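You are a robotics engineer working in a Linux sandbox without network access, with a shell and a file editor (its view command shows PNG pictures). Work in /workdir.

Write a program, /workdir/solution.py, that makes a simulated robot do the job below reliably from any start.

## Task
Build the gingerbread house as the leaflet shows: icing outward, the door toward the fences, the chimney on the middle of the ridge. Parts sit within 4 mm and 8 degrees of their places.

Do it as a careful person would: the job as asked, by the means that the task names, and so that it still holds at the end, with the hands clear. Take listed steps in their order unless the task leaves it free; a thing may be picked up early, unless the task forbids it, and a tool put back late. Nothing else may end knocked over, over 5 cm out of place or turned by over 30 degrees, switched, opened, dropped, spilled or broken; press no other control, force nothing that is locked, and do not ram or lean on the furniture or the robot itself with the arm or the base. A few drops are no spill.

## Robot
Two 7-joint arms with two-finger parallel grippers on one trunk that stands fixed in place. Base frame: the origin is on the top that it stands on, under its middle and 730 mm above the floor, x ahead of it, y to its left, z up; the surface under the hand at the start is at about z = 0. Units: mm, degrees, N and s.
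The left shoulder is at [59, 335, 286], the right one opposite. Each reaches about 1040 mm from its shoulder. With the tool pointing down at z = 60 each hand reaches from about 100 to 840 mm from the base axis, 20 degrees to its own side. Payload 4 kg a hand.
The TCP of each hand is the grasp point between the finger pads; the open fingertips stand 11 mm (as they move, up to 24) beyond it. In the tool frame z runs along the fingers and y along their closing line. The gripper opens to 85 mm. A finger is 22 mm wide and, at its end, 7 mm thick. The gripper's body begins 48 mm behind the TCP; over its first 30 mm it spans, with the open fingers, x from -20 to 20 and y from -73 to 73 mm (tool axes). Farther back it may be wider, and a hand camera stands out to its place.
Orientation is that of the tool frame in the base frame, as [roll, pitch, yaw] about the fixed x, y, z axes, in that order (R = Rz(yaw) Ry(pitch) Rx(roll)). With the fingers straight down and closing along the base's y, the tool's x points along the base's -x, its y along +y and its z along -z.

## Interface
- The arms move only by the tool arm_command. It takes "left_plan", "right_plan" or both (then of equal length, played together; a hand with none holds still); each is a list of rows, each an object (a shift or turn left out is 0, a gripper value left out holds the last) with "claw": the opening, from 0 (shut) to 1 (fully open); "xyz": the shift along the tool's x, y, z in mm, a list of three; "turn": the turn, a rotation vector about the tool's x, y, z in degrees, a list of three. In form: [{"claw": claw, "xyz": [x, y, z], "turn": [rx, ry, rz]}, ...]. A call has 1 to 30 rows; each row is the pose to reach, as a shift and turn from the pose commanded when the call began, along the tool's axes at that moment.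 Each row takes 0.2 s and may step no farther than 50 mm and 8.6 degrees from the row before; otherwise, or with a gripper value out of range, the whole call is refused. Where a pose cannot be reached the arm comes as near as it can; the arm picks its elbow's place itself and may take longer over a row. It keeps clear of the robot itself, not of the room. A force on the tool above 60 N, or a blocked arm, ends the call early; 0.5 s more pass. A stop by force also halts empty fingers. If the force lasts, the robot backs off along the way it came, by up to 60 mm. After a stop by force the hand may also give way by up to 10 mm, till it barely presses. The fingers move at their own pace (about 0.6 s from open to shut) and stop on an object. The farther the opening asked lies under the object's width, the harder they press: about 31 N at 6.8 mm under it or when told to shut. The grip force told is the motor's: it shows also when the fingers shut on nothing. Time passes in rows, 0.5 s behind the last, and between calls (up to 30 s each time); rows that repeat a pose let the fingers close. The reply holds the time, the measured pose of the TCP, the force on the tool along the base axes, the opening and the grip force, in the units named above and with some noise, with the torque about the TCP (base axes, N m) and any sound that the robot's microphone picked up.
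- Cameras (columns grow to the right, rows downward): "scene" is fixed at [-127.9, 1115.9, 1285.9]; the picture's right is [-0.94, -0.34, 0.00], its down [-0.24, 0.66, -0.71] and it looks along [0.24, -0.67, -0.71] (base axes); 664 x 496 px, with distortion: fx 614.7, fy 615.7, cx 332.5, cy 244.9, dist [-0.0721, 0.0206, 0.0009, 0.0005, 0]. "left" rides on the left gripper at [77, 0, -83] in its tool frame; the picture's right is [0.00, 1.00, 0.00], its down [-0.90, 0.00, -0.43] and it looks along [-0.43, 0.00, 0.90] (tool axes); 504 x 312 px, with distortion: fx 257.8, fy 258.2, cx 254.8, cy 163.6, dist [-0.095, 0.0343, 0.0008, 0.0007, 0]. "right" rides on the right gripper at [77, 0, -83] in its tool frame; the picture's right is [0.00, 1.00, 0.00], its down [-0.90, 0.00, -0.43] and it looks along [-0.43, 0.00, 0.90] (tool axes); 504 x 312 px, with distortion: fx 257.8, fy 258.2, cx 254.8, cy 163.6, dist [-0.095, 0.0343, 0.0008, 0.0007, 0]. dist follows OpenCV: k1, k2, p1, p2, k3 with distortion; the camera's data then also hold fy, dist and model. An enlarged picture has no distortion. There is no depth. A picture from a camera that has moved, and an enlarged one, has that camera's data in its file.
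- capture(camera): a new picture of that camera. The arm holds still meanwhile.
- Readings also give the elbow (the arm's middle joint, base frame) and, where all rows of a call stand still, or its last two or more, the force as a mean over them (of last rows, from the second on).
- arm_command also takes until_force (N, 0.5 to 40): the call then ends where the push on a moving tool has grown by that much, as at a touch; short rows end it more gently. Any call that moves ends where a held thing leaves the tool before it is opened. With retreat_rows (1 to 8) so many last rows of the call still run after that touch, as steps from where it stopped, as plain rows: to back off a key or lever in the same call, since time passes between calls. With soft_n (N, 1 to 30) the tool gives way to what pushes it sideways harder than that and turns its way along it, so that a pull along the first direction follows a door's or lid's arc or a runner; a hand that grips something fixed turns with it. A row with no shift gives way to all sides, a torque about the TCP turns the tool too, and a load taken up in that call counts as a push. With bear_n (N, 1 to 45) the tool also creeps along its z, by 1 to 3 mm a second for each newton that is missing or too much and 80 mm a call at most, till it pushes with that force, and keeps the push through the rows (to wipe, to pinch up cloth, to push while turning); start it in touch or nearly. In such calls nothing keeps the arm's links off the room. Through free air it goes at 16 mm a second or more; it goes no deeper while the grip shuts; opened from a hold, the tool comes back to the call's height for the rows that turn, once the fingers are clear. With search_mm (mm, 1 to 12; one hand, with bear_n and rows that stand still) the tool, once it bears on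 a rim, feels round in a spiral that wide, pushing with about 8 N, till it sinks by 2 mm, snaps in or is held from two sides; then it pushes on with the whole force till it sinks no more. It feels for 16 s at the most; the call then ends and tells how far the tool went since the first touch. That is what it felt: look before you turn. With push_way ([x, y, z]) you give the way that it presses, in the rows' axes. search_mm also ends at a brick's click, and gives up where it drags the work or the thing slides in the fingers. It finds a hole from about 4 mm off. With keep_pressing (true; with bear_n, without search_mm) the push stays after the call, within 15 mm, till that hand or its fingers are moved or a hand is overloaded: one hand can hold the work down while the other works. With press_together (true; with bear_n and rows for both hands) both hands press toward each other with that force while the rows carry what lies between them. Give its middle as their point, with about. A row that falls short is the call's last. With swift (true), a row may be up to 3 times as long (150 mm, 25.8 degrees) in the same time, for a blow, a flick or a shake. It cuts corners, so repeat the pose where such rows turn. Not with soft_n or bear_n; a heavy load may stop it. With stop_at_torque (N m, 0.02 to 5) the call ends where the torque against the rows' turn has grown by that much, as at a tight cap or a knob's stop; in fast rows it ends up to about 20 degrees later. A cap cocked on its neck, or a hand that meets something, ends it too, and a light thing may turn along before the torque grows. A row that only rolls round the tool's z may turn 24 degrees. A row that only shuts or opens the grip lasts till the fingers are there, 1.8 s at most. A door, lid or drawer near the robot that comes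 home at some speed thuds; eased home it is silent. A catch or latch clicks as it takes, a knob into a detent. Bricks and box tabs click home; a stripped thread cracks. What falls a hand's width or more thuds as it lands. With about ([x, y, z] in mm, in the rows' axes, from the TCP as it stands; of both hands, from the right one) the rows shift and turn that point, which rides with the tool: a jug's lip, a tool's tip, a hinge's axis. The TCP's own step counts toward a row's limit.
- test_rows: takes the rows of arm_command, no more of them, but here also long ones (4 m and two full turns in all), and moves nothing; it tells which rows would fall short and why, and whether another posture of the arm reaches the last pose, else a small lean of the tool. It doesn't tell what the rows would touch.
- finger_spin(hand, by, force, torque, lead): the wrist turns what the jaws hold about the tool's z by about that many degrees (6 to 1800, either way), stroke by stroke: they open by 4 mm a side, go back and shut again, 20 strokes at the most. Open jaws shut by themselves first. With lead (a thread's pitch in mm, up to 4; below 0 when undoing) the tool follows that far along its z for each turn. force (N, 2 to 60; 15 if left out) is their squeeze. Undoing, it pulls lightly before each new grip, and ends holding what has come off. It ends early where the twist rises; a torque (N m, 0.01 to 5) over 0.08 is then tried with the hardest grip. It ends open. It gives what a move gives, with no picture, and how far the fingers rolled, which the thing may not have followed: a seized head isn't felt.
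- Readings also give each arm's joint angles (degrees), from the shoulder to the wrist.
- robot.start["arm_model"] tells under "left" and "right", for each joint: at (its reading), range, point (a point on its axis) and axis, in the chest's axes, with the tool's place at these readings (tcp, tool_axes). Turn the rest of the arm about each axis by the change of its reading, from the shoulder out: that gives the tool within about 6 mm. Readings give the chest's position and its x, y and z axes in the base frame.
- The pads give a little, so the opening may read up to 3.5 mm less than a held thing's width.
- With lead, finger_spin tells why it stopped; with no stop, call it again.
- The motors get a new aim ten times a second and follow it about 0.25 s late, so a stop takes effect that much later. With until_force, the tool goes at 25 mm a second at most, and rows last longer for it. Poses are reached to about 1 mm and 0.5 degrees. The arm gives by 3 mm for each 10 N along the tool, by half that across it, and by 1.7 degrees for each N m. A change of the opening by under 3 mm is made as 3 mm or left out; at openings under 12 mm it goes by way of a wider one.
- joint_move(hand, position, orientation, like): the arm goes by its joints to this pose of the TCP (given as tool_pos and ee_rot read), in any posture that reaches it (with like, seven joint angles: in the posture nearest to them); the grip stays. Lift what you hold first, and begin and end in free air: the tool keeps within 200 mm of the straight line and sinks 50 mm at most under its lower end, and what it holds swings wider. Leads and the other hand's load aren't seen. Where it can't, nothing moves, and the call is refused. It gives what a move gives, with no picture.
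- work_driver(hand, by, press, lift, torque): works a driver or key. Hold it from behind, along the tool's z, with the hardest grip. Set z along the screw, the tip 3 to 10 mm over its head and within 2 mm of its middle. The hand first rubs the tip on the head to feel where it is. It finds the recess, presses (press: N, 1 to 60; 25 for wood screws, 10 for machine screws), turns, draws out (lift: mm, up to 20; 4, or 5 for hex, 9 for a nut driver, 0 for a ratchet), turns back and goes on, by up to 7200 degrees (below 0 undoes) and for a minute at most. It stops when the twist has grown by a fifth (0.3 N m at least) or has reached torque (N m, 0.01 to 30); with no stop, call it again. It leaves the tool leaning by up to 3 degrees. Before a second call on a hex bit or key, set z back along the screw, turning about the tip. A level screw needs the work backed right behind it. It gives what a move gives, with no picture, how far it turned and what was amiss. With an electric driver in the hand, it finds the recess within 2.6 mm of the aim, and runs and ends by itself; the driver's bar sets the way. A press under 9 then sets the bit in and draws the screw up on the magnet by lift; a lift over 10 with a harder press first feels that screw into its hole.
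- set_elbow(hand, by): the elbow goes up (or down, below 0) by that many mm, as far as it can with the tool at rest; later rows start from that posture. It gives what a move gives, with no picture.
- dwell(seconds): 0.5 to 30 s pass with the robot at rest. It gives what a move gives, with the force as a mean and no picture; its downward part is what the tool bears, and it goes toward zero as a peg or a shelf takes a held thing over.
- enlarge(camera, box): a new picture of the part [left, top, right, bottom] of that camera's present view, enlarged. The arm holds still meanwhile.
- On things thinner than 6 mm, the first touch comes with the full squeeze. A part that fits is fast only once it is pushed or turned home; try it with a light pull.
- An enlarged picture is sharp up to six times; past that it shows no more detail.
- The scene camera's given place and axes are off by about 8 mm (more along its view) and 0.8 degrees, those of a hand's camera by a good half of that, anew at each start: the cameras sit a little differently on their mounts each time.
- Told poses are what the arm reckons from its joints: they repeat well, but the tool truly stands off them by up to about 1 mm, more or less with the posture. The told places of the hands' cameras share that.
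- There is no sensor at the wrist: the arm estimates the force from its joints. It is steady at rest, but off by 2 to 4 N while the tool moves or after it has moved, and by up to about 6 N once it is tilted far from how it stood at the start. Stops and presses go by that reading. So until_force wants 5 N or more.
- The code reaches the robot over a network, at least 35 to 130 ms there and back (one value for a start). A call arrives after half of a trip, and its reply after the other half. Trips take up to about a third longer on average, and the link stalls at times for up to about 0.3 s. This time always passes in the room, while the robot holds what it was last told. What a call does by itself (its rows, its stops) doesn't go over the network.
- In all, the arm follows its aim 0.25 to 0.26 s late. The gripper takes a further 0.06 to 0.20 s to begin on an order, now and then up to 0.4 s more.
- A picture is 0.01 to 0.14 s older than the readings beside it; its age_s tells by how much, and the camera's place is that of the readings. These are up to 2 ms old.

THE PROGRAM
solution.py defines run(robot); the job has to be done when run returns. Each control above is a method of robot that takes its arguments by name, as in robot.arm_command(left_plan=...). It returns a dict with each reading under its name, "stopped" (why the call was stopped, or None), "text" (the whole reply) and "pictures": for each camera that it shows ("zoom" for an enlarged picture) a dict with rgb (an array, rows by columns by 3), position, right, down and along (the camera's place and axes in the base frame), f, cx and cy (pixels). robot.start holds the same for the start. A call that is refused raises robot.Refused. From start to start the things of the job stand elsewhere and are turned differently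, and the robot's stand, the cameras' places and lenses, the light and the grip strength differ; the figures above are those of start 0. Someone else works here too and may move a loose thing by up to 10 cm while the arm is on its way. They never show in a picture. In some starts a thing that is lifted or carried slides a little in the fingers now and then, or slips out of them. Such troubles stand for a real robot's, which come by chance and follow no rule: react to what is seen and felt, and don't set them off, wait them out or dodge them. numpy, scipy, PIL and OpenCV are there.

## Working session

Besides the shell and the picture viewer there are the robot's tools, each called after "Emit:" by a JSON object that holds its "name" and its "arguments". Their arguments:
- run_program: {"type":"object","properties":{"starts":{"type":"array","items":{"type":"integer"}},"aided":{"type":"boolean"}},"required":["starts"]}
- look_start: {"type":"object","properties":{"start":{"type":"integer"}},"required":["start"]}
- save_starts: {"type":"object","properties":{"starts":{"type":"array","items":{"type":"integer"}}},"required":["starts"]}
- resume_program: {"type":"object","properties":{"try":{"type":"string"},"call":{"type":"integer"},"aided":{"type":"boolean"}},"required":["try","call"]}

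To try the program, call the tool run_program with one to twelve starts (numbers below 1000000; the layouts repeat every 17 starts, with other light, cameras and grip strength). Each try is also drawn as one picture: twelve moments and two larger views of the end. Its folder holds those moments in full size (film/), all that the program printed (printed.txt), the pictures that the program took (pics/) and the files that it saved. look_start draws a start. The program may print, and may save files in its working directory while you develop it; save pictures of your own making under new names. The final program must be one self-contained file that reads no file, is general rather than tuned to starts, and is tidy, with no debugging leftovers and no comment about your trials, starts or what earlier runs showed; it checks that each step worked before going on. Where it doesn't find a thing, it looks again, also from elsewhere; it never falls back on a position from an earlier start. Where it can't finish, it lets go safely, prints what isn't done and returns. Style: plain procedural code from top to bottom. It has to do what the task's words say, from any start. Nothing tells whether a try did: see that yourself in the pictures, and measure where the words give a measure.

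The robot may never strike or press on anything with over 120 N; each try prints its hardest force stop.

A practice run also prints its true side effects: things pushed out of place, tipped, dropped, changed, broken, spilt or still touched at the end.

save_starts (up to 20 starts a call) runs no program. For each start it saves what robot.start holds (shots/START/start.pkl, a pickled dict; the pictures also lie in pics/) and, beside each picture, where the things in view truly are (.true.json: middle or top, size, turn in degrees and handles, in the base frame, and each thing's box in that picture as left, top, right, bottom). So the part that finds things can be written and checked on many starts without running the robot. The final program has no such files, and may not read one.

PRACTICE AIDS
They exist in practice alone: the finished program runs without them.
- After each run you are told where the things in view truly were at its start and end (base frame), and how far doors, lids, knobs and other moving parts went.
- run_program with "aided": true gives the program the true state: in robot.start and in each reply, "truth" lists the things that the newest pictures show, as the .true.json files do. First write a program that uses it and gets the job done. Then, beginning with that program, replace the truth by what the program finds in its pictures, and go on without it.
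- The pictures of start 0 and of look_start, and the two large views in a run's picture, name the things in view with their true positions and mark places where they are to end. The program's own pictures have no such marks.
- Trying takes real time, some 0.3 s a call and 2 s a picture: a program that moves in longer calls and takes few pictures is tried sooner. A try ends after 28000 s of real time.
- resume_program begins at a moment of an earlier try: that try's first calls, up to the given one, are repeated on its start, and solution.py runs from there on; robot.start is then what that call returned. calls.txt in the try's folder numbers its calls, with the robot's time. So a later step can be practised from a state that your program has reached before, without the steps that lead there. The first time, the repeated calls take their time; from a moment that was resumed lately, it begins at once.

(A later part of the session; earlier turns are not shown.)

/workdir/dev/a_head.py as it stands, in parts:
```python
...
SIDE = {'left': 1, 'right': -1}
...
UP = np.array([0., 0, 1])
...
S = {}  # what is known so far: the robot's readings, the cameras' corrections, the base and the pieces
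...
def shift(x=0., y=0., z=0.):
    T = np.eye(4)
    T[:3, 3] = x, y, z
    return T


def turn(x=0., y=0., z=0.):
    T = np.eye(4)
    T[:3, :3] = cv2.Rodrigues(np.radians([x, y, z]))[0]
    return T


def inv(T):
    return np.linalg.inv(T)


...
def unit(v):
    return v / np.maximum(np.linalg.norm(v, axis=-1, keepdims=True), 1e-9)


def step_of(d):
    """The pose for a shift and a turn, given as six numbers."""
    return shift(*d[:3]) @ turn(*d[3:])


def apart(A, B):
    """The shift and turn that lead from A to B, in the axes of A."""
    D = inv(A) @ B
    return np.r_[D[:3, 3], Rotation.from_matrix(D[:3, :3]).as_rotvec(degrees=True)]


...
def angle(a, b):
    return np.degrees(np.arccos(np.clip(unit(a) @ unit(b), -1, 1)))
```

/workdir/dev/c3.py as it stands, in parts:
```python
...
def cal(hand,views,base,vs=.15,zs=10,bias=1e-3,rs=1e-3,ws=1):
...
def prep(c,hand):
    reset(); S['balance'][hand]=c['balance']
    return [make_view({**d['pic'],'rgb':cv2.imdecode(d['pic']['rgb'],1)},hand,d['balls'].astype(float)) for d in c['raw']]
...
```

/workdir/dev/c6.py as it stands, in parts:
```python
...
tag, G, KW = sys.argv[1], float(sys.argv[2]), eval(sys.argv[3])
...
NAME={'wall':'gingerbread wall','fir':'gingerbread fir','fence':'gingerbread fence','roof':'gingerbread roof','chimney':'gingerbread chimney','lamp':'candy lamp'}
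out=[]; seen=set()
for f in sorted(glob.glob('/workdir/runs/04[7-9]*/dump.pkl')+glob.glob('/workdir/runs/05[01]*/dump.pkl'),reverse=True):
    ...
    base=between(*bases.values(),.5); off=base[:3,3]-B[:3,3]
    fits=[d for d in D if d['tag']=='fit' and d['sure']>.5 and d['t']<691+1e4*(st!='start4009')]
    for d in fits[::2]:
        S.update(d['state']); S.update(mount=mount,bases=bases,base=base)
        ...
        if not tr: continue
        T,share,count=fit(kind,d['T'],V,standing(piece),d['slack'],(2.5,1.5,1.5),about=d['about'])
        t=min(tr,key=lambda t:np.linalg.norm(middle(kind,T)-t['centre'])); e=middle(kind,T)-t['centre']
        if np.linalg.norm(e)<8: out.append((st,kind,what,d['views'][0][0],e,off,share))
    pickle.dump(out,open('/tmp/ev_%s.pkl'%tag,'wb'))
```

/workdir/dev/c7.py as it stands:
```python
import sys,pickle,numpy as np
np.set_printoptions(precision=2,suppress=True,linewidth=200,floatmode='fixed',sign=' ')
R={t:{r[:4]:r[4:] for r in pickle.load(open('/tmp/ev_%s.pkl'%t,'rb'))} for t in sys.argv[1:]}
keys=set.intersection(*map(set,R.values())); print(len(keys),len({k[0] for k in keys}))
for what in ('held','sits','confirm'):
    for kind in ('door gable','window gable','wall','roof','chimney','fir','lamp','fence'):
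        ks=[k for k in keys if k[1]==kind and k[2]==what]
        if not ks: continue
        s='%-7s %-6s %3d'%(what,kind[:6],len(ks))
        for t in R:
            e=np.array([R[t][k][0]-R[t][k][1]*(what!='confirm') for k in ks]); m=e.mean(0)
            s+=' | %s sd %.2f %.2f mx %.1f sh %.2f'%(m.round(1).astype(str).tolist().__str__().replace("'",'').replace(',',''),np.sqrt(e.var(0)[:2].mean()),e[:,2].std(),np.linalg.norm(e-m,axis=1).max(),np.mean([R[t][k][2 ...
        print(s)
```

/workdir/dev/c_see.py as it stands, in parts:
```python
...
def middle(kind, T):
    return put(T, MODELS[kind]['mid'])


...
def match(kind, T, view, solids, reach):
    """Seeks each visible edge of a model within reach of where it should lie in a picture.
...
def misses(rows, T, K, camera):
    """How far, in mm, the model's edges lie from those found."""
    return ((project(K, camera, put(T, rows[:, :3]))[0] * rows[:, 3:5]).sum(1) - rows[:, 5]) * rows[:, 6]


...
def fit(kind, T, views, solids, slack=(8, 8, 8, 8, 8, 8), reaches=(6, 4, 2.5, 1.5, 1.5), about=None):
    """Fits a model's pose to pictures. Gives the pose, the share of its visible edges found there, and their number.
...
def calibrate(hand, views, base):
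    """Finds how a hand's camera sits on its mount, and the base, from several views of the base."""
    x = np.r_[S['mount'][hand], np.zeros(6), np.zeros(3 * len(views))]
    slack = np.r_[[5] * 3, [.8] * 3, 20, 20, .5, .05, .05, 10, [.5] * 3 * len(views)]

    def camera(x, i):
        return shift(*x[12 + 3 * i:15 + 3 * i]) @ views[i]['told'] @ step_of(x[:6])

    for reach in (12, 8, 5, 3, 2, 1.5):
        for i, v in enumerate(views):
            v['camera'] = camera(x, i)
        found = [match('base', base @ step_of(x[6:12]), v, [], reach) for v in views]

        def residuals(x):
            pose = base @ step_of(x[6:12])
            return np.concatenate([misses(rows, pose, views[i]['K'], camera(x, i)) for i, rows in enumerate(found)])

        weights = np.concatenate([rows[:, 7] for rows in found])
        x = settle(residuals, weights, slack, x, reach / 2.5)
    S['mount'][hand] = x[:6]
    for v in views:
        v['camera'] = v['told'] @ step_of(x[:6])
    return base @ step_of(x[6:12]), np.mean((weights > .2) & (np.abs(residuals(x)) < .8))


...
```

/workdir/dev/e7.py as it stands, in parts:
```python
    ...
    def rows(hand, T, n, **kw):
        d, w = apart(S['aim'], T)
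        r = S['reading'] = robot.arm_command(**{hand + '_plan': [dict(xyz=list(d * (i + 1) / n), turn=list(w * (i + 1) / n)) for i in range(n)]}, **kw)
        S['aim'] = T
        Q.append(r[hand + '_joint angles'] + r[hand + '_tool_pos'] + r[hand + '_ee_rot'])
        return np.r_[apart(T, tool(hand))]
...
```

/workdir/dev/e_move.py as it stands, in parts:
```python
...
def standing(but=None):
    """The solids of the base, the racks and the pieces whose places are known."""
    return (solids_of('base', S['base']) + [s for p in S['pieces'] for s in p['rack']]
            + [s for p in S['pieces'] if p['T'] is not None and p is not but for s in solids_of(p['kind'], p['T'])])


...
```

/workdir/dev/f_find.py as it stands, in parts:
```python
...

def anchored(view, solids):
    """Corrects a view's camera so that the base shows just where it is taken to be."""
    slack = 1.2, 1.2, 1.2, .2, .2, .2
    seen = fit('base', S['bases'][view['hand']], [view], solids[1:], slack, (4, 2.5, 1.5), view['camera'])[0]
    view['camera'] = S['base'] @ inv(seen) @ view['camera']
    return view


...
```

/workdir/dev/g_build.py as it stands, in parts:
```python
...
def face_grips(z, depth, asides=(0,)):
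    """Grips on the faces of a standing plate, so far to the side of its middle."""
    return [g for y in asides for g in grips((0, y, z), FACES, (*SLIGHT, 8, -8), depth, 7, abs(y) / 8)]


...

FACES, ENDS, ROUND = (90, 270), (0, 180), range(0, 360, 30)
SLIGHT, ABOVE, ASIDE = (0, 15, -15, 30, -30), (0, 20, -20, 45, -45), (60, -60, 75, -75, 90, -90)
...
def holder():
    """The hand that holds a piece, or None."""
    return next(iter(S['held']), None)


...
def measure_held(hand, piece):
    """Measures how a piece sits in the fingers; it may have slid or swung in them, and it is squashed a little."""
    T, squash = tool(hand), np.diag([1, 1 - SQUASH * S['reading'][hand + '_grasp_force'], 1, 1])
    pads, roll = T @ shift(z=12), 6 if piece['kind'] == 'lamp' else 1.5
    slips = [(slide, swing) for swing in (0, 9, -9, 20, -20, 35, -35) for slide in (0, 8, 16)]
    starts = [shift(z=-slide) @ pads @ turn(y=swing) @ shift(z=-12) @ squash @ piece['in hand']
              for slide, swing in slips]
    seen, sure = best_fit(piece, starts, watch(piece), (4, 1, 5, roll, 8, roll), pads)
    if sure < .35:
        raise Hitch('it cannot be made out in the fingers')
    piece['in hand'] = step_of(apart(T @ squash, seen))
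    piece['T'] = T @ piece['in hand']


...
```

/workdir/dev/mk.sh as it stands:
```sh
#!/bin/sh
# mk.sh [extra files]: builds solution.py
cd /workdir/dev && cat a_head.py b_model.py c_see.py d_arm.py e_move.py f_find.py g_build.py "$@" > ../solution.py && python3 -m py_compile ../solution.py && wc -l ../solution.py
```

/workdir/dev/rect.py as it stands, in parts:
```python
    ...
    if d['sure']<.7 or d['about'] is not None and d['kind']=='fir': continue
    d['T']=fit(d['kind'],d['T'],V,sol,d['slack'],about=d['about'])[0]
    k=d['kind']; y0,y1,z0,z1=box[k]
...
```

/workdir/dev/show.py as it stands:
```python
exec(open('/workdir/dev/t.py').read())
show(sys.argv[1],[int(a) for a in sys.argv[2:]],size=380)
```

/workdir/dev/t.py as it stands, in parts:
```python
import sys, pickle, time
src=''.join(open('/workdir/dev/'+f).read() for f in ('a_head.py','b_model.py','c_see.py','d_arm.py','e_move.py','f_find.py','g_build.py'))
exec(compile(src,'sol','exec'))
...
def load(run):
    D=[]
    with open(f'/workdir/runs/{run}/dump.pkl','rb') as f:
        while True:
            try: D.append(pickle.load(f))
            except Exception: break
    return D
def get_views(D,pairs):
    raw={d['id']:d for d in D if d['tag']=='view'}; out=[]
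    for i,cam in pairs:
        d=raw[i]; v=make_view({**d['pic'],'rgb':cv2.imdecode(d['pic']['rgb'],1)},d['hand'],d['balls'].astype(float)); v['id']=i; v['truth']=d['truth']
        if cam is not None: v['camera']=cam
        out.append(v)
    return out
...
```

```bash
cd /workdir && cat > dev/c10.py <<'E'
# bundle adjustment of the mount over all views of a run that show the base, with the true base
exec(open('/workdir/dev/t.py').read())
np.set_printoptions(precision=2)
run,hand=sys.argv[1:3]; D=load(run)
tr=[t for d in D if d['tag']=='view' for t in d['truth'] if t['name']=='slotted base'][0]; B=shift(*tr['centre'][:2],34)
items=[]; lastp=None; seen=set()
st=[d for d in D if d['tag']=='stock'][0]; sv=[i for i,_ in st['views']]; first=sv[0] if hand=='right' else sv[6]
S.update(st['state'])
cands=[(i,[],'cal') for i in range(first-5,first)]
for d in D:
    if d['tag']=='fit':
        S.update(d['state']); sol=standing()[1:]
        cands+=[(i,sol,d['name']) for i,_ in d['views'] if i not in seen and not seen.add(i)]
raw={d['id']:d for d in D if d['tag']=='view'}
for i,sol,name in cands:
    if raw[i]['hand']!=hand: continue
    p=np.array(raw[i]['pic']['position'])
    if lastp is not None and np.linalg.norm(p-lastp)<30: continue
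    v=get_views(D,[(i,None)])[0]
    seen_,sh,n=fit('base',B,[v],sol,(2,2,2,.3,.3,.3),(7,4,2.5,1.5),v['camera'])
    if sh<.85 or n<120: continue
    lastp=p; rows=match('base',seen_,v,sol,1.5); items.append((v,rows[rows[:,7]>.2],name))
def res(x,k=None):
    out=[]
    for j,(v,r,_) in enumerate(items):
        K=v['K'].copy(); K[:2,:2]*=1+x[6]/100
        out.append(misses(r,shift(*x[7:10])@B,K,v['told']@step_of(x[:6])))
    return out
from scipy.optimize import least_squares
x0=np.r_[S['mount'][hand],0,apart(B,S['bases'][hand])[:3]]
rms=lambda x:np.array([np.sqrt(np.mean(r**2)) for r in res(x)])
print(len(items),'now',x0,'rms %.2f'%rms(x0).mean()); print(rms(x0).round(1))
for free in (list(range(6))+[7,8,9],list(range(10))):
    def f(y):
        x=x0.copy(); x[free]=y; return np.concatenate([r/np.sqrt(len(r)) for r in res(x)])
    x=x0.copy(); x[free]=least_squares(f,x0[free]).x; print(x,'rms %.2f'%rms(x).mean()); print(rms(x).round(1))
print([n[:7] for _,_,n in items])
E
python3 dev/c10.py 052_start4009 right; python3 dev/c10.py 052_start197 left | head -6;  python3 dev/c10.py 052_start192 right | head -6
```

```text
15 now [ 0.95 -2.99  3.18 -0.06 -0.24  0.17  0.   -1.68 -0.65  0.36] rms 0.88
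[0.7 0.4 0.3 0.3 0.5 1.8 0.7 2.5 0.3 1.2 0.4 1.6 1.3 0.7 0.5]
[-0.34 -2.52  2.93 -0.14 -0.04  0.21  0.   -1.16 -0.35  1.36] rms 0.76
[0.8 0.5 0.6 0.9 0.8 1.  0.3 1.5 0.5 0.6 0.5 1.6 0.8 0.6 0.4]
[-0.3  -2.48  2.59 -0.13 -0.05  0.21  0.14 -1.15 -0.35  1.35] rms 0.76
[0.8 0.5 0.6 0.9 0.8 1.  0.3 1.5 0.5 0.6 0.5 1.6 0.8 0.6 0.4]
['cal', 'cal', 'cal', 'cal', 'cal', 'door ga', 'window ', 'left wa', 'door ga', 'door ga', 'door ga', 'door ga', 'right r', 'right r', 'left fi']
21 now [ -2.11   1.04 -11.53   0.    -0.46  -0.11   0.    -0.69   0.34   0.15] rms 0.57
[0.4 0.4 0.5 0.2 0.2 0.3 0.4 0.2 0.6 0.4 0.5 0.6 0.3 0.5 1.3 0.5 0.7 1.3 0.8 1.2 0.8]
[ -2.41   1.75 -13.01  -0.    -0.39  -0.17   0.    -0.33   0.61   1.83] rms 0.36
[0.5 0.6 0.4 0.3 0.3 0.5 0.2 0.3 0.2 0.2 0.3 0.4 0.2 0.2 0.7 0.4 0.4 0.6 0.4 0.3 0.5]
[ -2.38   1.82 -13.34   0.01  -0.4   -0.17   0.13  -0.33   0.61   1.83] rms 0.36
[0.5 0.6 0.4 0.3 0.3 0.5 0.2 0.3 0.2 0.2 0.3 0.3 0.2 0.2 0.7 0.4 0.4 0.6 0.4 0.3 0.5]
23 now [ -0.14  -3.29 -11.68   0.16  -0.18   0.17   0.    -0.11  -0.21   0.12] rms 0.66
[0.2 0.3 0.5 0.3 0.3 1.  0.6 0.7 0.8 0.7 0.5 0.8 0.6 0.5 0.8 0.4 1.2 0.4 0.9 0.8 1.2 1.  0.5]
[ -0.42  -2.47 -12.87   0.22  -0.15   0.24   0.     0.44  -0.32   1.2 ] rms 0.38
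[0.7 0.6 0.7 0.3 0.3 0.5 0.3 0.2 0.4 0.3 0.2 0.4 0.2 0.1 0.4 0.3 0.4 0.2 0.5 0.3 0.5 0.4 0.4]
[ -0.45  -2.44 -13.11   0.23  -0.15   0.24   0.09   0.44  -0.31   1.19] rms 0.38
[0.7 0.6 0.7 0.3 0.3 0.5 0.3 0.2 0.4 0.3 0.2 0.4 0.2 0.1 0.4 0.3 0.4 0.2 0.5 0.3 0.5 0.4 0.4]
```

```bash
cd /workdir && cat > dev/c11.py <<'E'
# caches, for each saved run and hand, the base's edges in all later views
exec(open('/workdir/dev/t.py').read())
import glob
C=pickle.load(open('/workdir/dev/cal.pkl','rb')); out={}
for f in sorted(glob.glob('/workdir/runs/0[345]*/dump.pkl'),reverse=True):
    run=f.split('/')[-2]; st=run.split('_')[1]
    if (st,'left') in out or (st,'left') not in C: continue
    D=load(run); c=C[(st,'left')]; B=shift(*c['true'][:2],34); raw={d['id']:d for d in D if d['tag']=='view'}
    if sum(d['tag']=='fit' for d in D)<60: continue
    seen=set(); lastp={h:np.zeros(3) for h in SIDE}
    for h in SIDE: out[(st,h)]=[]
    for d in D:
        if d['tag']!='fit' or 'name' not in d: continue
        for i,_ in d['views']:
            h=raw[i]['hand']; p=np.array(raw[i]['pic']['position'])
            if i in seen or np.linalg.norm(p-lastp[h])<30: continue
            if any(t['name']=='slotted base' and list(t['centre'])!=list(c['true']) for t in raw[i]['truth']): continue
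            seen.add(i); S.update(d['state']); sol=standing()[1:]; v=get_views(D,[(i,None)])[0]
            T,sh,n=fit('base',B,[v],sol,(2,2,2,.3,.3,.3),(7,4,2.5,1.5),v['camera'])
            if sh<.85 or n<100: continue
            lastp[h]=p; rows=match('base',T,v,sol,1.5); out[(st,h)].append((v['K'],v['told'],rows[rows[:,7]>.2]))
pickle.dump(out,open('/workdir/dev/cal2.pkl','wb')); print(len(out),sum(map(len,out.values())))
E
cat > dev/c12.py <<'E'
import sys
exec(open('/workdir/dev/c3.py').read().split("if __name__")[0])
I=pickle.load(open('/workdir/dev/cal2.pkl','rb')); VAR=eval(sys.argv[1])
for kw in VAR:
    r=[]; z=[]
    for (st,hand),items in I.items():
        c=C[(st,hand)]; B=shift(*c['true'][:2],34); x,b,sh=cal(hand,prep(c,hand),shift(2,-1,0)@B,**kw); z.append(b[2,3]-34)
        r+=[np.sqrt(np.mean(misses(rows,b,K,told@step_of(x[:6]))**2)) for K,told,rows in items]
    print(kw,'mean %.3f'%np.mean(r),'pcts',np.percentile(r,[50,90,99,100]),'z sd %.2f'%np.std(z),flush=True)
E
time OMP_NUM_THREADS=1 python3 dev/c11.py; (OMP_NUM_THREADS=1 python3 dev/c12.py "[{},{'vs':.5},{'vs':.5,'zs':.5}]" > /tmp/a.txt &) ; OMP_NUM_THREADS=1 python3 dev/c12.py "[{'vs':.5,'zs':1.5},{'vs':.5,'zs':1.5,'rs':.1},{'vs':.5,'rs':.1}]"; sleep 3; cat /tmp/a.txt
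```

```text
42 594
{'vs': 0.5, 'zs': 1.5} mean 0.404 pcts [0.34 0.68 1.27 2.01] z sd 0.39
{'vs': 0.5, 'zs': 1.5, 'rs': 0.1} mean 0.422 pcts [0.36 0.72 1.39 2.03] z sd 0.32
{'vs': 0.5, 'rs': 0.1} mean 0.432 pcts [0.36 0.74 1.39 2.4 ] z sd 0.63
{} mean 0.432 pcts [0.35 0.74 1.56 3.09] z sd 0.69
{'vs': 0.5} mean 0.412 pcts [0.34 0.69 1.24 2.58] z sd 0.62
{'vs': 0.5, 'zs': 0.5} mean 0.410 pcts [0.35 0.68 1.39 2.53] z sd 0.09
real	1m49.620s
user	1m49.788s
sys	0m1.479s
```

```bash
cd /workdir && sed -i 's/20, 20, .5, .05, .05, 10, \[.5\]/20, 20, 1.5, .05, .05, 10, [.5]/' dev/c_see.py && python3 - <<'E'
s=open('/workdir/dev/c6.py').read()
a=s.index("tag, G"); b=s.index("exec(open('/workdir/dev/c3.py')")
s=s[:a]+"tag, KW, SL, RE = sys.argv[1], {'vs':.5,'zs':1.5}, eval(sys.argv[2]), eval(sys.argv[3])\nexec(open('/workdir/dev/t.py').read()); "+s[b:]
s=s.replace("out=[]; seen","""def anchored(view, solids):
    seen = fit('base', S['bases'][view['hand']], [view], solids[1:], [SL[0]]*3+[SL[1]]*3, RE, view['camera'])[0]
    view['camera'] = S['base'] @ inv(seen) @ view['camera']
    return view
out=[]; seen""").replace("05[01]*","05[02]*").replace(" and d['t']<691+1e4*(st!='start4009')","").replace("for d in fits[::2]:","for d in [d for d in fits if d['slack'][0]!=6]:").replace("d['slack'],(2.5,1.5,1.5),about","d['slack'],about")
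open('/workdir/dev/c6.py','w').write(s)
E
(OMP_NUM_THREADS=1 python3 dev/c6.py a4 "(1.2,.2)" "(4,2.5,1.5)" > /tmp/a.txt 2>&1 &) ; time OMP_NUM_THREADS=1 python3 dev/c6.py a7 "(1.5,.25)" "(7,4,2.5,1.5)"; cat /tmp/a.txt; python3 dev/c7.py a4 a7
```

```text
1249 16
held    door g  72 | [1.5 0.1 -0.5] sd 0.39 0.39 mx 1.3 sh 0.89 | [1.5 0.1 -0.5] sd 0.39 0.39 mx 1.3 sh 0.89
held    window  62 | [-0.2 -0.1 -0.6] sd 0.29 0.34 mx 0.8 sh 0.91 | [-0.2 -0.1 -0.6] sd 0.29 0.35 mx 0.8 sh 0.91
held    wall   224 | [0.0 0.2 -0.3] sd 0.69 0.59 mx 3.8 sh 0.93 | [-0.0 0.2 -0.3] sd 0.65 0.57 mx 3.6 sh 0.93
held    roof    93 | [-0.0 -0.0 -0.1] sd 0.41 0.66 mx 2.5 sh 0.85 | [-0.0 -0.0 -0.1] sd 0.40 0.66 mx 2.5 sh 0.85
held    chimne  94 | [0.0 0.0 -0.1] sd 0.59 0.40 mx 3.8 sh 0.84 | [0.0 0.1 -0.1] sd 0.59 0.39 mx 3.8 sh 0.83
held    fir    129 | [-0.1 0.1 -0.4] sd 0.44 0.68 mx 2.1 sh 0.68 | [-0.1 0.1 -0.4] sd 0.44 0.68 mx 2.1 sh 0.68
held    lamp    67 | [-0.0 0.1 0.2] sd 0.31 0.28 mx 0.9 sh 0.74 | [-0.0 0.1 0.2] sd 0.31 0.28 mx 0.9 sh 0.74
held    fence  135 | [-0.1 0.1 0.0] sd 0.41 0.55 mx 3.7 sh 0.83 | [-0.1 0.1 0.0] sd 0.41 0.56 mx 3.7 sh 0.83
sits    door g  53 | [1.8 0.1 -0.5] sd 0.36 0.18 mx 1.2 sh 0.83 | [1.8 0.1 -0.5] sd 0.36 0.18 mx 1.1 sh 0.82
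sits    window  50 | [-0.0 0.0 -0.5] sd 0.35 0.23 mx 1.5 sh 0.91 | [-0.0 0.0 -0.5] sd 0.35 0.24 mx 1.6 sh 0.92
sits    wall    66 | [0.1 0.1 -0.7] sd 0.53 0.33 mx 2.2 sh 0.84 | [0.0 0.1 -0.7] sd 0.53 0.33 mx 2.3 sh 0.84
sits    roof    49 | [0.0 0.2 0.5] sd 0.38 0.16 mx 1.0 sh 0.87 | [0.0 0.2 0.5] sd 0.38 0.17 mx 1.1 sh 0.87
sits    chimne  33 | [0.2 -0.0 -0.4] sd 0.41 0.39 mx 1.8 sh 0.78 | [0.2 -0.0 -0.4] sd 0.41 0.39 mx 1.8 sh 0.78
sits    fir     44 | [-0.2 0.1 -0.1] sd 0.42 0.42 mx 1.6 sh 0.70 | [-0.2 0.1 -0.1] sd 0.42 0.41 mx 1.6 sh 0.70
sits    lamp    29 | [0.0 0.0 0.3] sd 0.28 0.11 mx 0.9 sh 0.65 | [0.0 0.0 0.3] sd 0.27 0.11 mx 0.8 sh 0.65
sits    fence   49 | [-0.4 -0.1 -0.1] sd 0.53 0.24 mx 1.7 sh 0.82 | [-0.4 -0.1 -0.1] sd 0.54 0.24 mx 1.8 sh 0.82
real	4m13.480s
user	4m12.045s
sys	0m0.447s
```

```bash
cd /workdir && python3 - <<'E'
import pickle,numpy as np
np.set_printoptions(precision=1,suppress=True,linewidth=200)
R={t:{r[:4]:r[4:] for r in pickle.load(open('/tmp/ev_%s.pkl'%t,'rb'))} for t in ('a4','a7')}
for k in sorted(R['a7']):
    if k not in R['a4'] or 'door' in k[1]: continue
    a,b=(R[t][k][0]-R[t][k][1] for t in R)
    if max(np.linalg.norm(a),np.linalg.norm(b))>2.4: print(k,a,b,'%.2f'%R['a7'][k][2])
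E
grep -n "20, 20, 1.5" dev/c_see.py; md5sum solution.py
```

```text
('start3042', 'chimney', 'held', 120) [-2.   3.2 -0.4] [-2.   3.2 -0.4] 0.76
('start3042', 'fir', 'held', 152) [ 1.   0.4 -2.2] [ 1.   0.5 -2.1] 0.59
('start4009', 'fence', 'held', 304) [1.8 1.8 2.8] [1.8 1.8 2.8] 0.85
('start4009', 'fence', 'held', 306) [1.1 1.2 2.9] [1.1 1.3 2.9] 0.82
('start4009', 'wall', 'held', 62) [1.9 1.5 1.3] [1.9 1.5 1.3] 0.87
('start4009', 'wall', 'held', 70) [ 0.   1.9 -1.7] [-0.2  1.9 -1.7] 0.98
('start4009', 'wall', 'held', 78) [3.4 1.5 0.8] [-0.1  1.7  0.7] 0.94
('start4009', 'wall', 'held', 80) [-0.2  2.1 -2.3] [-0.3  2.1 -2.3] 0.98
('start4009', 'wall', 'held', 84) [ 0.4  1.7 -2.6] [ 0.2  1.7 -2.6] 0.98
('start4009', 'wall', 'held', 86) [-0.4  1.6 -2.4] [-0.4  1.6 -0.6] 0.77
('start4009', 'wall', 'held', 88) [2.1 2.9 0.6] [2.1 2.9 0.6] 0.90
('start4009', 'wall', 'held', 90) [ 1.9  2.8 -1.4] [ 2.   2.8 -1.4] 0.89
('start4009', 'wall', 'held', 92) [-0.3  1.5 -2. ] [-0.3  1.5 -2.1] 0.87
('start4009', 'wall', 'held', 94) [ 2.9  0.9 -0.3] [-0.4  0.6 -0.1] 0.97
('start4009', 'wall', 'held', 96) [ 0.5  1.5 -2.2] [ 0.5  1.5 -2.2] 0.88
190:    slack = np.r_[[5] * 3, [.8] * 3, 20, 20, 1.5, .05, .05, 10, [.5] * 3 * len(views)]
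87971e6945fca160d7a9ec2ad9fc141f  solution.py
```

```bash
cd /workdir && dev/mk.sh && cat > dev/c13.py <<'E'
# roll and yaw of held plates against the tool, as estimated, and the tool's own tilt beside the true tilt
exec(open('/workdir/dev/t.py').read())
import glob
np.set_printoptions(precision=1)
NAME={'wall':'gingerbread wall','fir':'gingerbread fir','fence':'gingerbread fence'}
R={}
for f in sorted(glob.glob('/workdir/runs/04[7-9]*/dump.pkl')+glob.glob('/workdir/runs/05*/dump.pkl')):
    run=f.split('/')[-2]; D=load(run); raw={d['id']:d for d in D if d['tag']=='view'}
    for d in D:
        if d['tag']!='fit' or d['about'] is None or d['sure']<.5 or d['kind'] in('roof','chimney','lamp'): continue
        P=d['about']; n=unit(d['T'][:3,0]); y=P[:3,1]*np.sign(P[:3,1]@n)
        if abs(y@n)<.9: continue
        tr=[t for t in raw[d['views'][0][0]]['truth'] if t['name']==NAME.get(d['kind'],d['kind'])]
        if not tr: continue
        t=min(tr,key=lambda t:np.linalg.norm(middle(d['kind'],d['T'])-t['centre']))
        up=unit(d['T'][:3,2]); swing=np.degrees(np.arcsin(d['T'][2,1]))
        est=np.hypot(np.degrees(np.arcsin(n[2])),swing); flat=np.hypot(np.degrees(np.arcsin(y[2])),swing)
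        R.setdefault(d['kind'],[]).append((t['tilt'],est,flat,np.degrees(np.arcsin(n[2])-np.arcsin(y[2]))))
        if abs(R[d['kind']][-1][3])>1.9: print(run,d['kind'],d['views'][0][0],np.array(R[d['kind']][-1]))
for k,r in R.items():
    r=np.array(r); print(k,len(r),'rms of estimate %.2f'%np.sqrt(np.mean((r[:,1]-r[:,0])**2)),'of flat-in-pads %.2f'%np.sqrt(np.mean((r[:,2]-r[:,0])**2)),'roll sd %.2f'%r[:,3].std())
E
python3 dev/c13.py | tail -45
```

```text
1839 ../solution.py
047_start3009 wall 70 [ 1.   0.8  1.2 -1.9]
049_start3036 wall 84 [ 1.   1.1  1.4 -2.5]
049_start3036 wall 94 [ 1.   0.5  1.7 -2.2]
049_start3036 wall 96 [ 2.   0.4  2.  -2.1]
049_start3036 wall 98 [ 1.   0.3  1.9 -2.2]
049_start3036 wall 100 [ 1.   0.5  2.1 -2.1]
052_start4009 wall 70 [ 2.   0.6  1.4 -1.9]
052_start4009 wall 78 [ 2.   0.7  1.4 -2.1]
052_start4009 wall 80 [ 2.   1.6  1.4 -3. ]
052_start4009 wall 82 [ 3.   0.2  2.8 -2.6]
052_start4009 wall 84 [ 3.   0.4  2.8 -3.1]
052_start4009 wall 86 [ 3.   0.4  2.8 -2.4]
052_start4009 wall 88 [ 2.   1.7  2.8 -2.7]
052_start4009 wall 90 [ 2.   0.8  2.7 -2.7]
052_start4009 wall 92 [ 3.   0.7  2.8 -2.2]
door gable 93 rms of estimate 0.47 of flat-in-pads 0.55 roll sd 0.60
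window gable 78 rms of estimate 0.52 of flat-in-pads 0.53 roll sd 0.47
wall 281 rms of estimate 0.76 of flat-in-pads 0.49 roll sd 0.72
fir 227 rms of estimate 0.84 of flat-in-pads 0.71 roll sd 0.59
fence 162 rms of estimate 0.60 of flat-in-pads 0.61 roll sd 0.56
```

```bash
cd /workdir && python3 - <<'E'
def sub(f,a,b,n=1):
    s=open('dev/'+f).read(); assert s.count(a)==n,(f,a,s.count(a)); open('dev/'+f,'w').write(s.replace(a,b))
sub('f_find.py',"    slack = 1.2, 1.2, 1.2, .2, .2, .2\n","    slack = 1.5, 1.5, 1.5, .25, .25, .25\n")
sub('f_find.py',"slack, (4, 2.5, 1.5), view['camera'])","slack, (7, 4, 2.5, 1.5), view['camera'])")
s=open('dev/c6.py').read()
s=s.replace("eval(sys.argv[3])\n","eval(sys.argv[3]); ROLL=float(sys.argv[4])\n",1)
s=s.replace("for d in [d for d in fits if d['slack'][0]!=6]:","for d in [d for d in fits if d['about'] is not None and d['kind'] not in ('roof','lamp')]:")
s=s.replace("        T,share,count=fit(","""        P=d['about']; L=inv(P)@d['T']; ax=np.argmax(np.abs(unit(L[:3,:3].T)[:,1])); nrm=unit(L[:3,ax])
        if ROLL:
            d['T']=P@turn(*np.degrees(np.cross(nrm,[0,np.sign(nrm[1]),0])))@L; d['slack']=(4,1,5,ROLL,8,ROLL)
        T,share,count=fit(""")
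s=s.replace("e,off,share))","e,off,share,angle(T[:3,2],UP)-t['tilt']))")
open('dev/c6r.py','w').write(s)
E
(OMP_NUM_THREADS=1 python3 dev/c6r.py r0 "(1.5,.25)" "(7,4,2.5,1.5)" 0 > /tmp/a.txt 2>&1 &) ; time OMP_NUM_THREADS=1 python3 dev/c6r.py r2 "(1.5,.25)" "(7,4,2.5,1.5)" .2; sleep 4; cat /tmp/a.txt; python3 dev/c7.py r0 r2; python3 - <<'E'
import pickle,numpy as np
for t in ('r0','r2'):
    R=pickle.load(open('/tmp/ev_%s.pkl'%t,'rb'))
    print(t,{k[:5]:'%.2f/%.1f'%(np.sqrt(np.mean(np.square(v))),np.abs(v).max()) for k in sorted({r[1] for r in R}) for v in [[r[7] for r in R if r[1]==k and abs(r[7])<10]]})
E
```

```text
716 16
held    door g  72 | [1.5 0.1 -0.5] sd 0.39 0.39 mx 1.3 sh 0.89 | [1.4 0.0 -0.4] sd 0.37 0.42 mx 1.2 sh 0.88
held    window  62 | [-0.2 -0.1 -0.6] sd 0.29 0.35 mx 0.8 sh 0.91 | [-0.0 -0.0 -0.5] sd 0.31 0.40 mx 1.0 sh 0.89
held    wall   224 | [-0.0 0.2 -0.3] sd 0.65 0.57 mx 3.6 sh 0.93 | [0.0 0.1 -0.0] sd 0.50 0.64 mx 3.0 sh 0.91
held    chimne  94 | [0.0 0.1 -0.1] sd 0.59 0.39 mx 3.8 sh 0.83 | [0.0 0.1 -0.1] sd 0.56 0.39 mx 3.1 sh 0.83
held    fir    129 | [-0.1 0.1 -0.4] sd 0.44 0.68 mx 2.1 sh 0.68 | [-0.1 0.1 -0.2] sd 0.37 0.43 mx 1.8 sh 0.67
held    fence  135 | [-0.1 0.1 0.0] sd 0.41 0.56 mx 3.7 sh 0.83 | [0.0 0.2 0.2] sd 0.44 0.62 mx 5.0 sh 0.83
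r0 {'chimn': '0.82/2.4', 'door ': '0.47/1.4', 'fence': '0.63/1.7', 'fir': '1.01/2.9', 'wall': '0.76/2.4', 'windo': '0.53/1.0'}
r2 {'chimn': '0.91/2.8', 'door ': '0.50/0.9', 'fence': '0.61/1.5', 'fir': '0.51/2.0', 'wall': '0.50/1.1', 'windo': '0.51/0.9'}
real	1m44.932s
user	1m43.939s
sys	0m0.416s
```

```bash
cd /workdir; f=runs/052_start4009/log.txt; awk '/== right fence/{p=1} p' $f | sed -E 's/ +/ /g; s/n[0-9]+ sure//' | cut -c1-190 | head -30; python3 dev/show.py 052_start4009 304 306
```

```text
1132 == right fence call 727 real 1152
1144 confirm True v[298, 299]  0.70 moved [-0.8 0.8 -0.8 0.2 -0.2 -0.3] true [307, -190, 32] yaw -90 tilt 0 err [-3. 4.3 -1.7]
1144 grip right w 7 lean 8 yaw 89
1155 still True v300 [-0.1 0.2 0.7 0.8 1.2 -0.8] true [307, -190, 32] yaw -90 tilt 0 err [-2.7 4.2 -1. ]
1159 still True v301 [ 1.8 -1.8 1.6 -1. -0.6 1.3] true [307, -190, 32] yaw -90 tilt 0 err [-1. 2.6 0.5]
1163 squeeze True 7 aside 0.9>0.0 6.2:7.8/3.7
1181 held v[302, 303]  0.83 moved [ 0. -0.1 -3.1 -6.2 0.3 -0.9] | goal [-0.5 -0.2 38.8 -6.3 0.2 -0.8] true [194, -33, 78] yaw 89 tilt 5 err [-0.4 -0.2 1. ]
1181 HITCH it has turned too far in the fingers
1181 HANDOVER right fence call 751
1181 HITCH there is no way to set it down
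1200 held v[304, 305]  0.87 moved [ 0.1 0.4 1.1 -0.4 0.1 -1.5] | goal [ 112.5 -151.3 35.2 0.6 1.7 -2. ] true [306, -188, 73] yaw -91 tilt 2 err [0.7 1. 2.5]
1202 held v[306, 307]  0.80 moved [ 0. -0.4 0.1 -0.2 0. -0.2] | goal [ 111.8 -152. 10.2 0.7 1.5 -0.7] true [306, -188, 48] yaw -89 tilt 1 err [-0.1 0.2 2.5]
1202 lined True [-0.1 -0.4 0. -0.2 -0. -0.3]
1202 #762 arm_command ['stopped in row 5 (right hand): the held thing left the tool; the commanded pose is now the measured one']
1204 PROVOKE sink right fence [ 112.8 -152.1 1.5 0.6 1.3 -0.7]
1212 HITCH dropped on purpose
1221 likely fence ['1.91 [ 306 -191 32]', '0.07 [453 -86 40]', '0.01 [ 327 -233 37]', '0.01 [ 452 -214 19]']
1230 confirm True v[312, 313]  0.85 moved [-2. 3.1 2.2 0.3 0.8 0.2] true [307, -190, 32] yaw -90 tilt 0 err [-1.2 0.4 0.9]
1230 grip right w 7 lean 8 yaw 90
1241 still True v314 [-0.3 0. 0. 0.1 1. -0.1] true [307, -190, 32] yaw -90 tilt 0 err [-1.2 0.4 0.9]
1244 still True v315 [-0.4 0.1 0.1 0.1 1. -0.1] true [307, -190, 32] yaw -90 tilt 0 err [-1.2 0.5 1. ]
1248 squeeze True 7 aside 0.1>0.2 6.2:7.0/1.8 6.0:6.7/2.2
1266 held v[316, 317]  0.79 moved [-0.9 0.3 -0.1 -0.8 1.5 0.5] | goal [-0.7 -0. 41.8 -1. 1.6 0.7] true [194, -35, 81] yaw 90 tilt 2 err [-0.1 0.2 1. ]
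1268 held v[318, 319]  0.83 moved [-0. -0.2 -0.2 -0.4 0.4 0.1] | goal [-0.1 -0.4 18.3 -0.5 0.3 0.3] true [195, -35, 58] yaw 90 tilt 1 err [-1. -0.4 0.6]
1268 lined True [-0.1 -0.4 0.3 -0.5 0.3 0.3]
1270 held v[320, 321]  0.80 moved [-0.4 -0.5 0.3 0.5 0.3 0.2] | goal [ 0.1 -0.8 9.3 0. 0.5 0.4] true [195, -36, 49] yaw 90 tilt 1 err [-0.7 -0. 0.5]
1272 held v[322, 323]  0.73 moved [ 0. -0.3 -0.5 -0.8 0.1 -0.3] | goal [-0.4 -0.7 0.3 -0.7 0.6 0.2] true [195, -35, 40] yaw 90 tilt 0 err [-1.2 -0.7 0.5]
1272 sink right fence True [-0.4 -0.7 0.3 -0.7 0.6 0.2] 2.5
1275 let go right 85.1/0.1 6.7/2.5 > 85.1/0.2 18.9/0.0
1277 sits right fence True [1. 2.4] v[324, 325]  0.75 moved [-1. -0.2 -0.2 0.2 1.7 0. ] true [195, -35, 40] yaw 90 tilt 0 err [-1.6 -1. 0.3]
```

View /tmp/m.png

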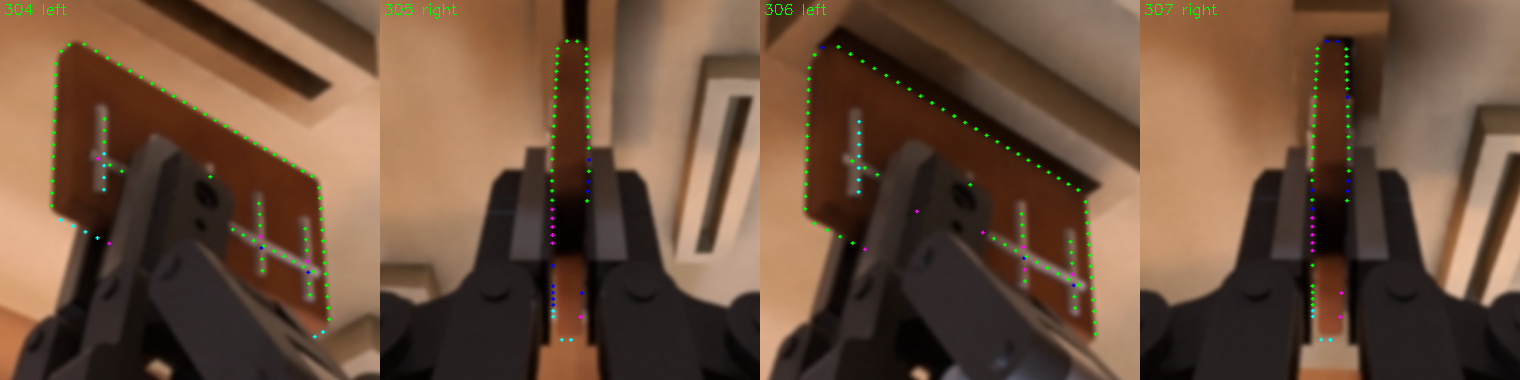

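```bash
cd /workdir && python3 - <<'E'
def sub(f,a,b,n=1):
    s=open('dev/'+f).read(); assert s.count(a)==n,(f,a,s.count(a)); open('dev/'+f,'w').write(s.replace(a,b))
sub('g_build.py',"(*SLIGHT, 8, -8), depth, 7, abs(y) / 8)]","(*SLIGHT, 8, -8), depth, PLATE, abs(y) / 8)]")
sub('g_build.py',"FACES, ENDS, ROUND = ","PLATE = 7  # the thickness of gables, walls, firs and fences\nFACES, ENDS, ROUND = ")
sub('g_build.py',"""    pads, roll = T @ shift(z=12), 6 if piece['kind'] == 'lamp' else 1.5
    slips = [(slide, swing) for swing in (0, 9, -9, 20, -20, 35, -35) for slide in (0, 8, 16)]
    starts = [shift(z=-slide) @ pads @ turn(y=swing) @ shift(z=-12) @ squash @ piece['in hand']
              for slide, swing in slips]
""","""    pads, roll = T @ shift(z=12), 6 if piece['kind'] == 'lamp' else 1.5
    in_pads = shift(z=-12) @ squash @ piece['in hand']
    if piece['width'] == PLATE:  # it lies flat between the pads
        normal = in_pads[:3, 0]
        in_pads, roll = turn(*np.degrees(np.cross(normal, [0, np.sign(normal[1]), 0]))) @ in_pads, .2
    slips = [(slide, swing) for swing in (0, 9, -9, 20, -20, 35, -35) for slide in (0, 8, 16)]
    starts = [shift(z=-slide) @ pads @ turn(y=swing) @ in_pads for slide, swing in slips]
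""")
E
dev/mk.sh && python3 dev/shadow.py; awk 'length>120' solution.py; grep -n "PLATE" solution.py; grep -n "def step_of" -A14 solution.py; cp solution.py dev/final_v4.py; md5sum solution.py
cat > dev/c14.py <<'E'
# runs the new measure_held and spread on saved states
exec(open('/workdir/dev/t.py').read())
np.set_printoptions(precision=1)
D=load('052_start4009'); raw={d['id']:d for d in D if d['tag']=='view'}
for d in [d for d in D if d['tag']=='fit' and d['about'] is not None and d['views'][0][0] in (70,80,84,92,120,140,302,318)]:
    S.update(d['state']); hand=holder(); piece=S['held'][hand]; T=d['about']@shift(z=-12)
    tool=lambda h:T; S['reading']={hand+'_grasp_force':3.}
    watch=lambda p:[anchored(v,standing()) for v in get_views(D,[(i,None) for i,_ in d['views']])]
    measure_held(hand,piece); p=middle(d['kind'],piece['T'])
    t=min([t for t in raw[d['views'][0][0]]['truth'] if t['name'].endswith(d['kind'])],key=lambda t:np.linalg.norm(p-t['centre']))
    print(d['views'][0][0],d['kind'],'was',middle(d['kind'],d['T'])-t['centre'],'now',p-t['centre'],'tilt %.1f true %d'%(angle(piece['T'][:3,2],UP),t['tilt']))
E
python3 dev/c14.py
```

```text
1843 ../solution.py
twice set()
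unused set()
1319:    return [g for y in asides for g in grips((0, y, z), FACES, (*SLIGHT, 8, -8), depth, PLATE, abs(y) / 8)]
1336:PLATE = 7  # the thickness of gables, walls, firs and fences
1579:    if piece['width'] == PLATE:  # it lies flat between the pads
60:def step_of(d):
61-    """The pose for a shift and a turn, given as six numbers."""
62-    return shift(*d[:3]) @ turn(*d[3:])
63-
64-
65-def apart(A, B):
66-    """The shift and turn that lead from A to B, in the axes of A."""
67-    D = inv(A) @ B
68-    return np.r_[D[:3, 3], Rotation.from_matrix(D[:3, :3]).as_rotvec(degrees=True)]
69-
70-
71-def between(A, B, s):
72-    return A @ step_of(apart(A, B) * s)
73-
74-
d0bcbfbdfe184b6aa6898750e9167fe5  solution.py
70 wall was [-0.7  0.8 -0.7] now [-0.9 -0.4  0.7] tilt 1.4 true 2
80 wall was [-1.   1.4 -1.8] now [-1.2 -0.4  0.3] tilt 1.4 true 2
84 wall was [3.  1.  1.1] now [-0.5 -0.3 -0.3] tilt 2.8 true 3
92 wall was [-1.   1.2 -1.6] now [-1.1 -0.1 -0.4] tilt 2.8 true 3
120 wall was [ 1.6 -0.1  3.1] now [ 0.7 -0.9 -0. ] tilt 0.6 true 0
140 wall was [0.2 0.9 4.4] now [-1.4  0.1 -0.5] tilt 1.1 true 2
302 fence was [-0.4 -0.2  1. ] now [-0.4  0.   1.2] tilt 6.1 true 5
318 fence was [-1.  -0.4  0.6] now [-1.  -0.4  0.7] tilt 0.5 true 1
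```

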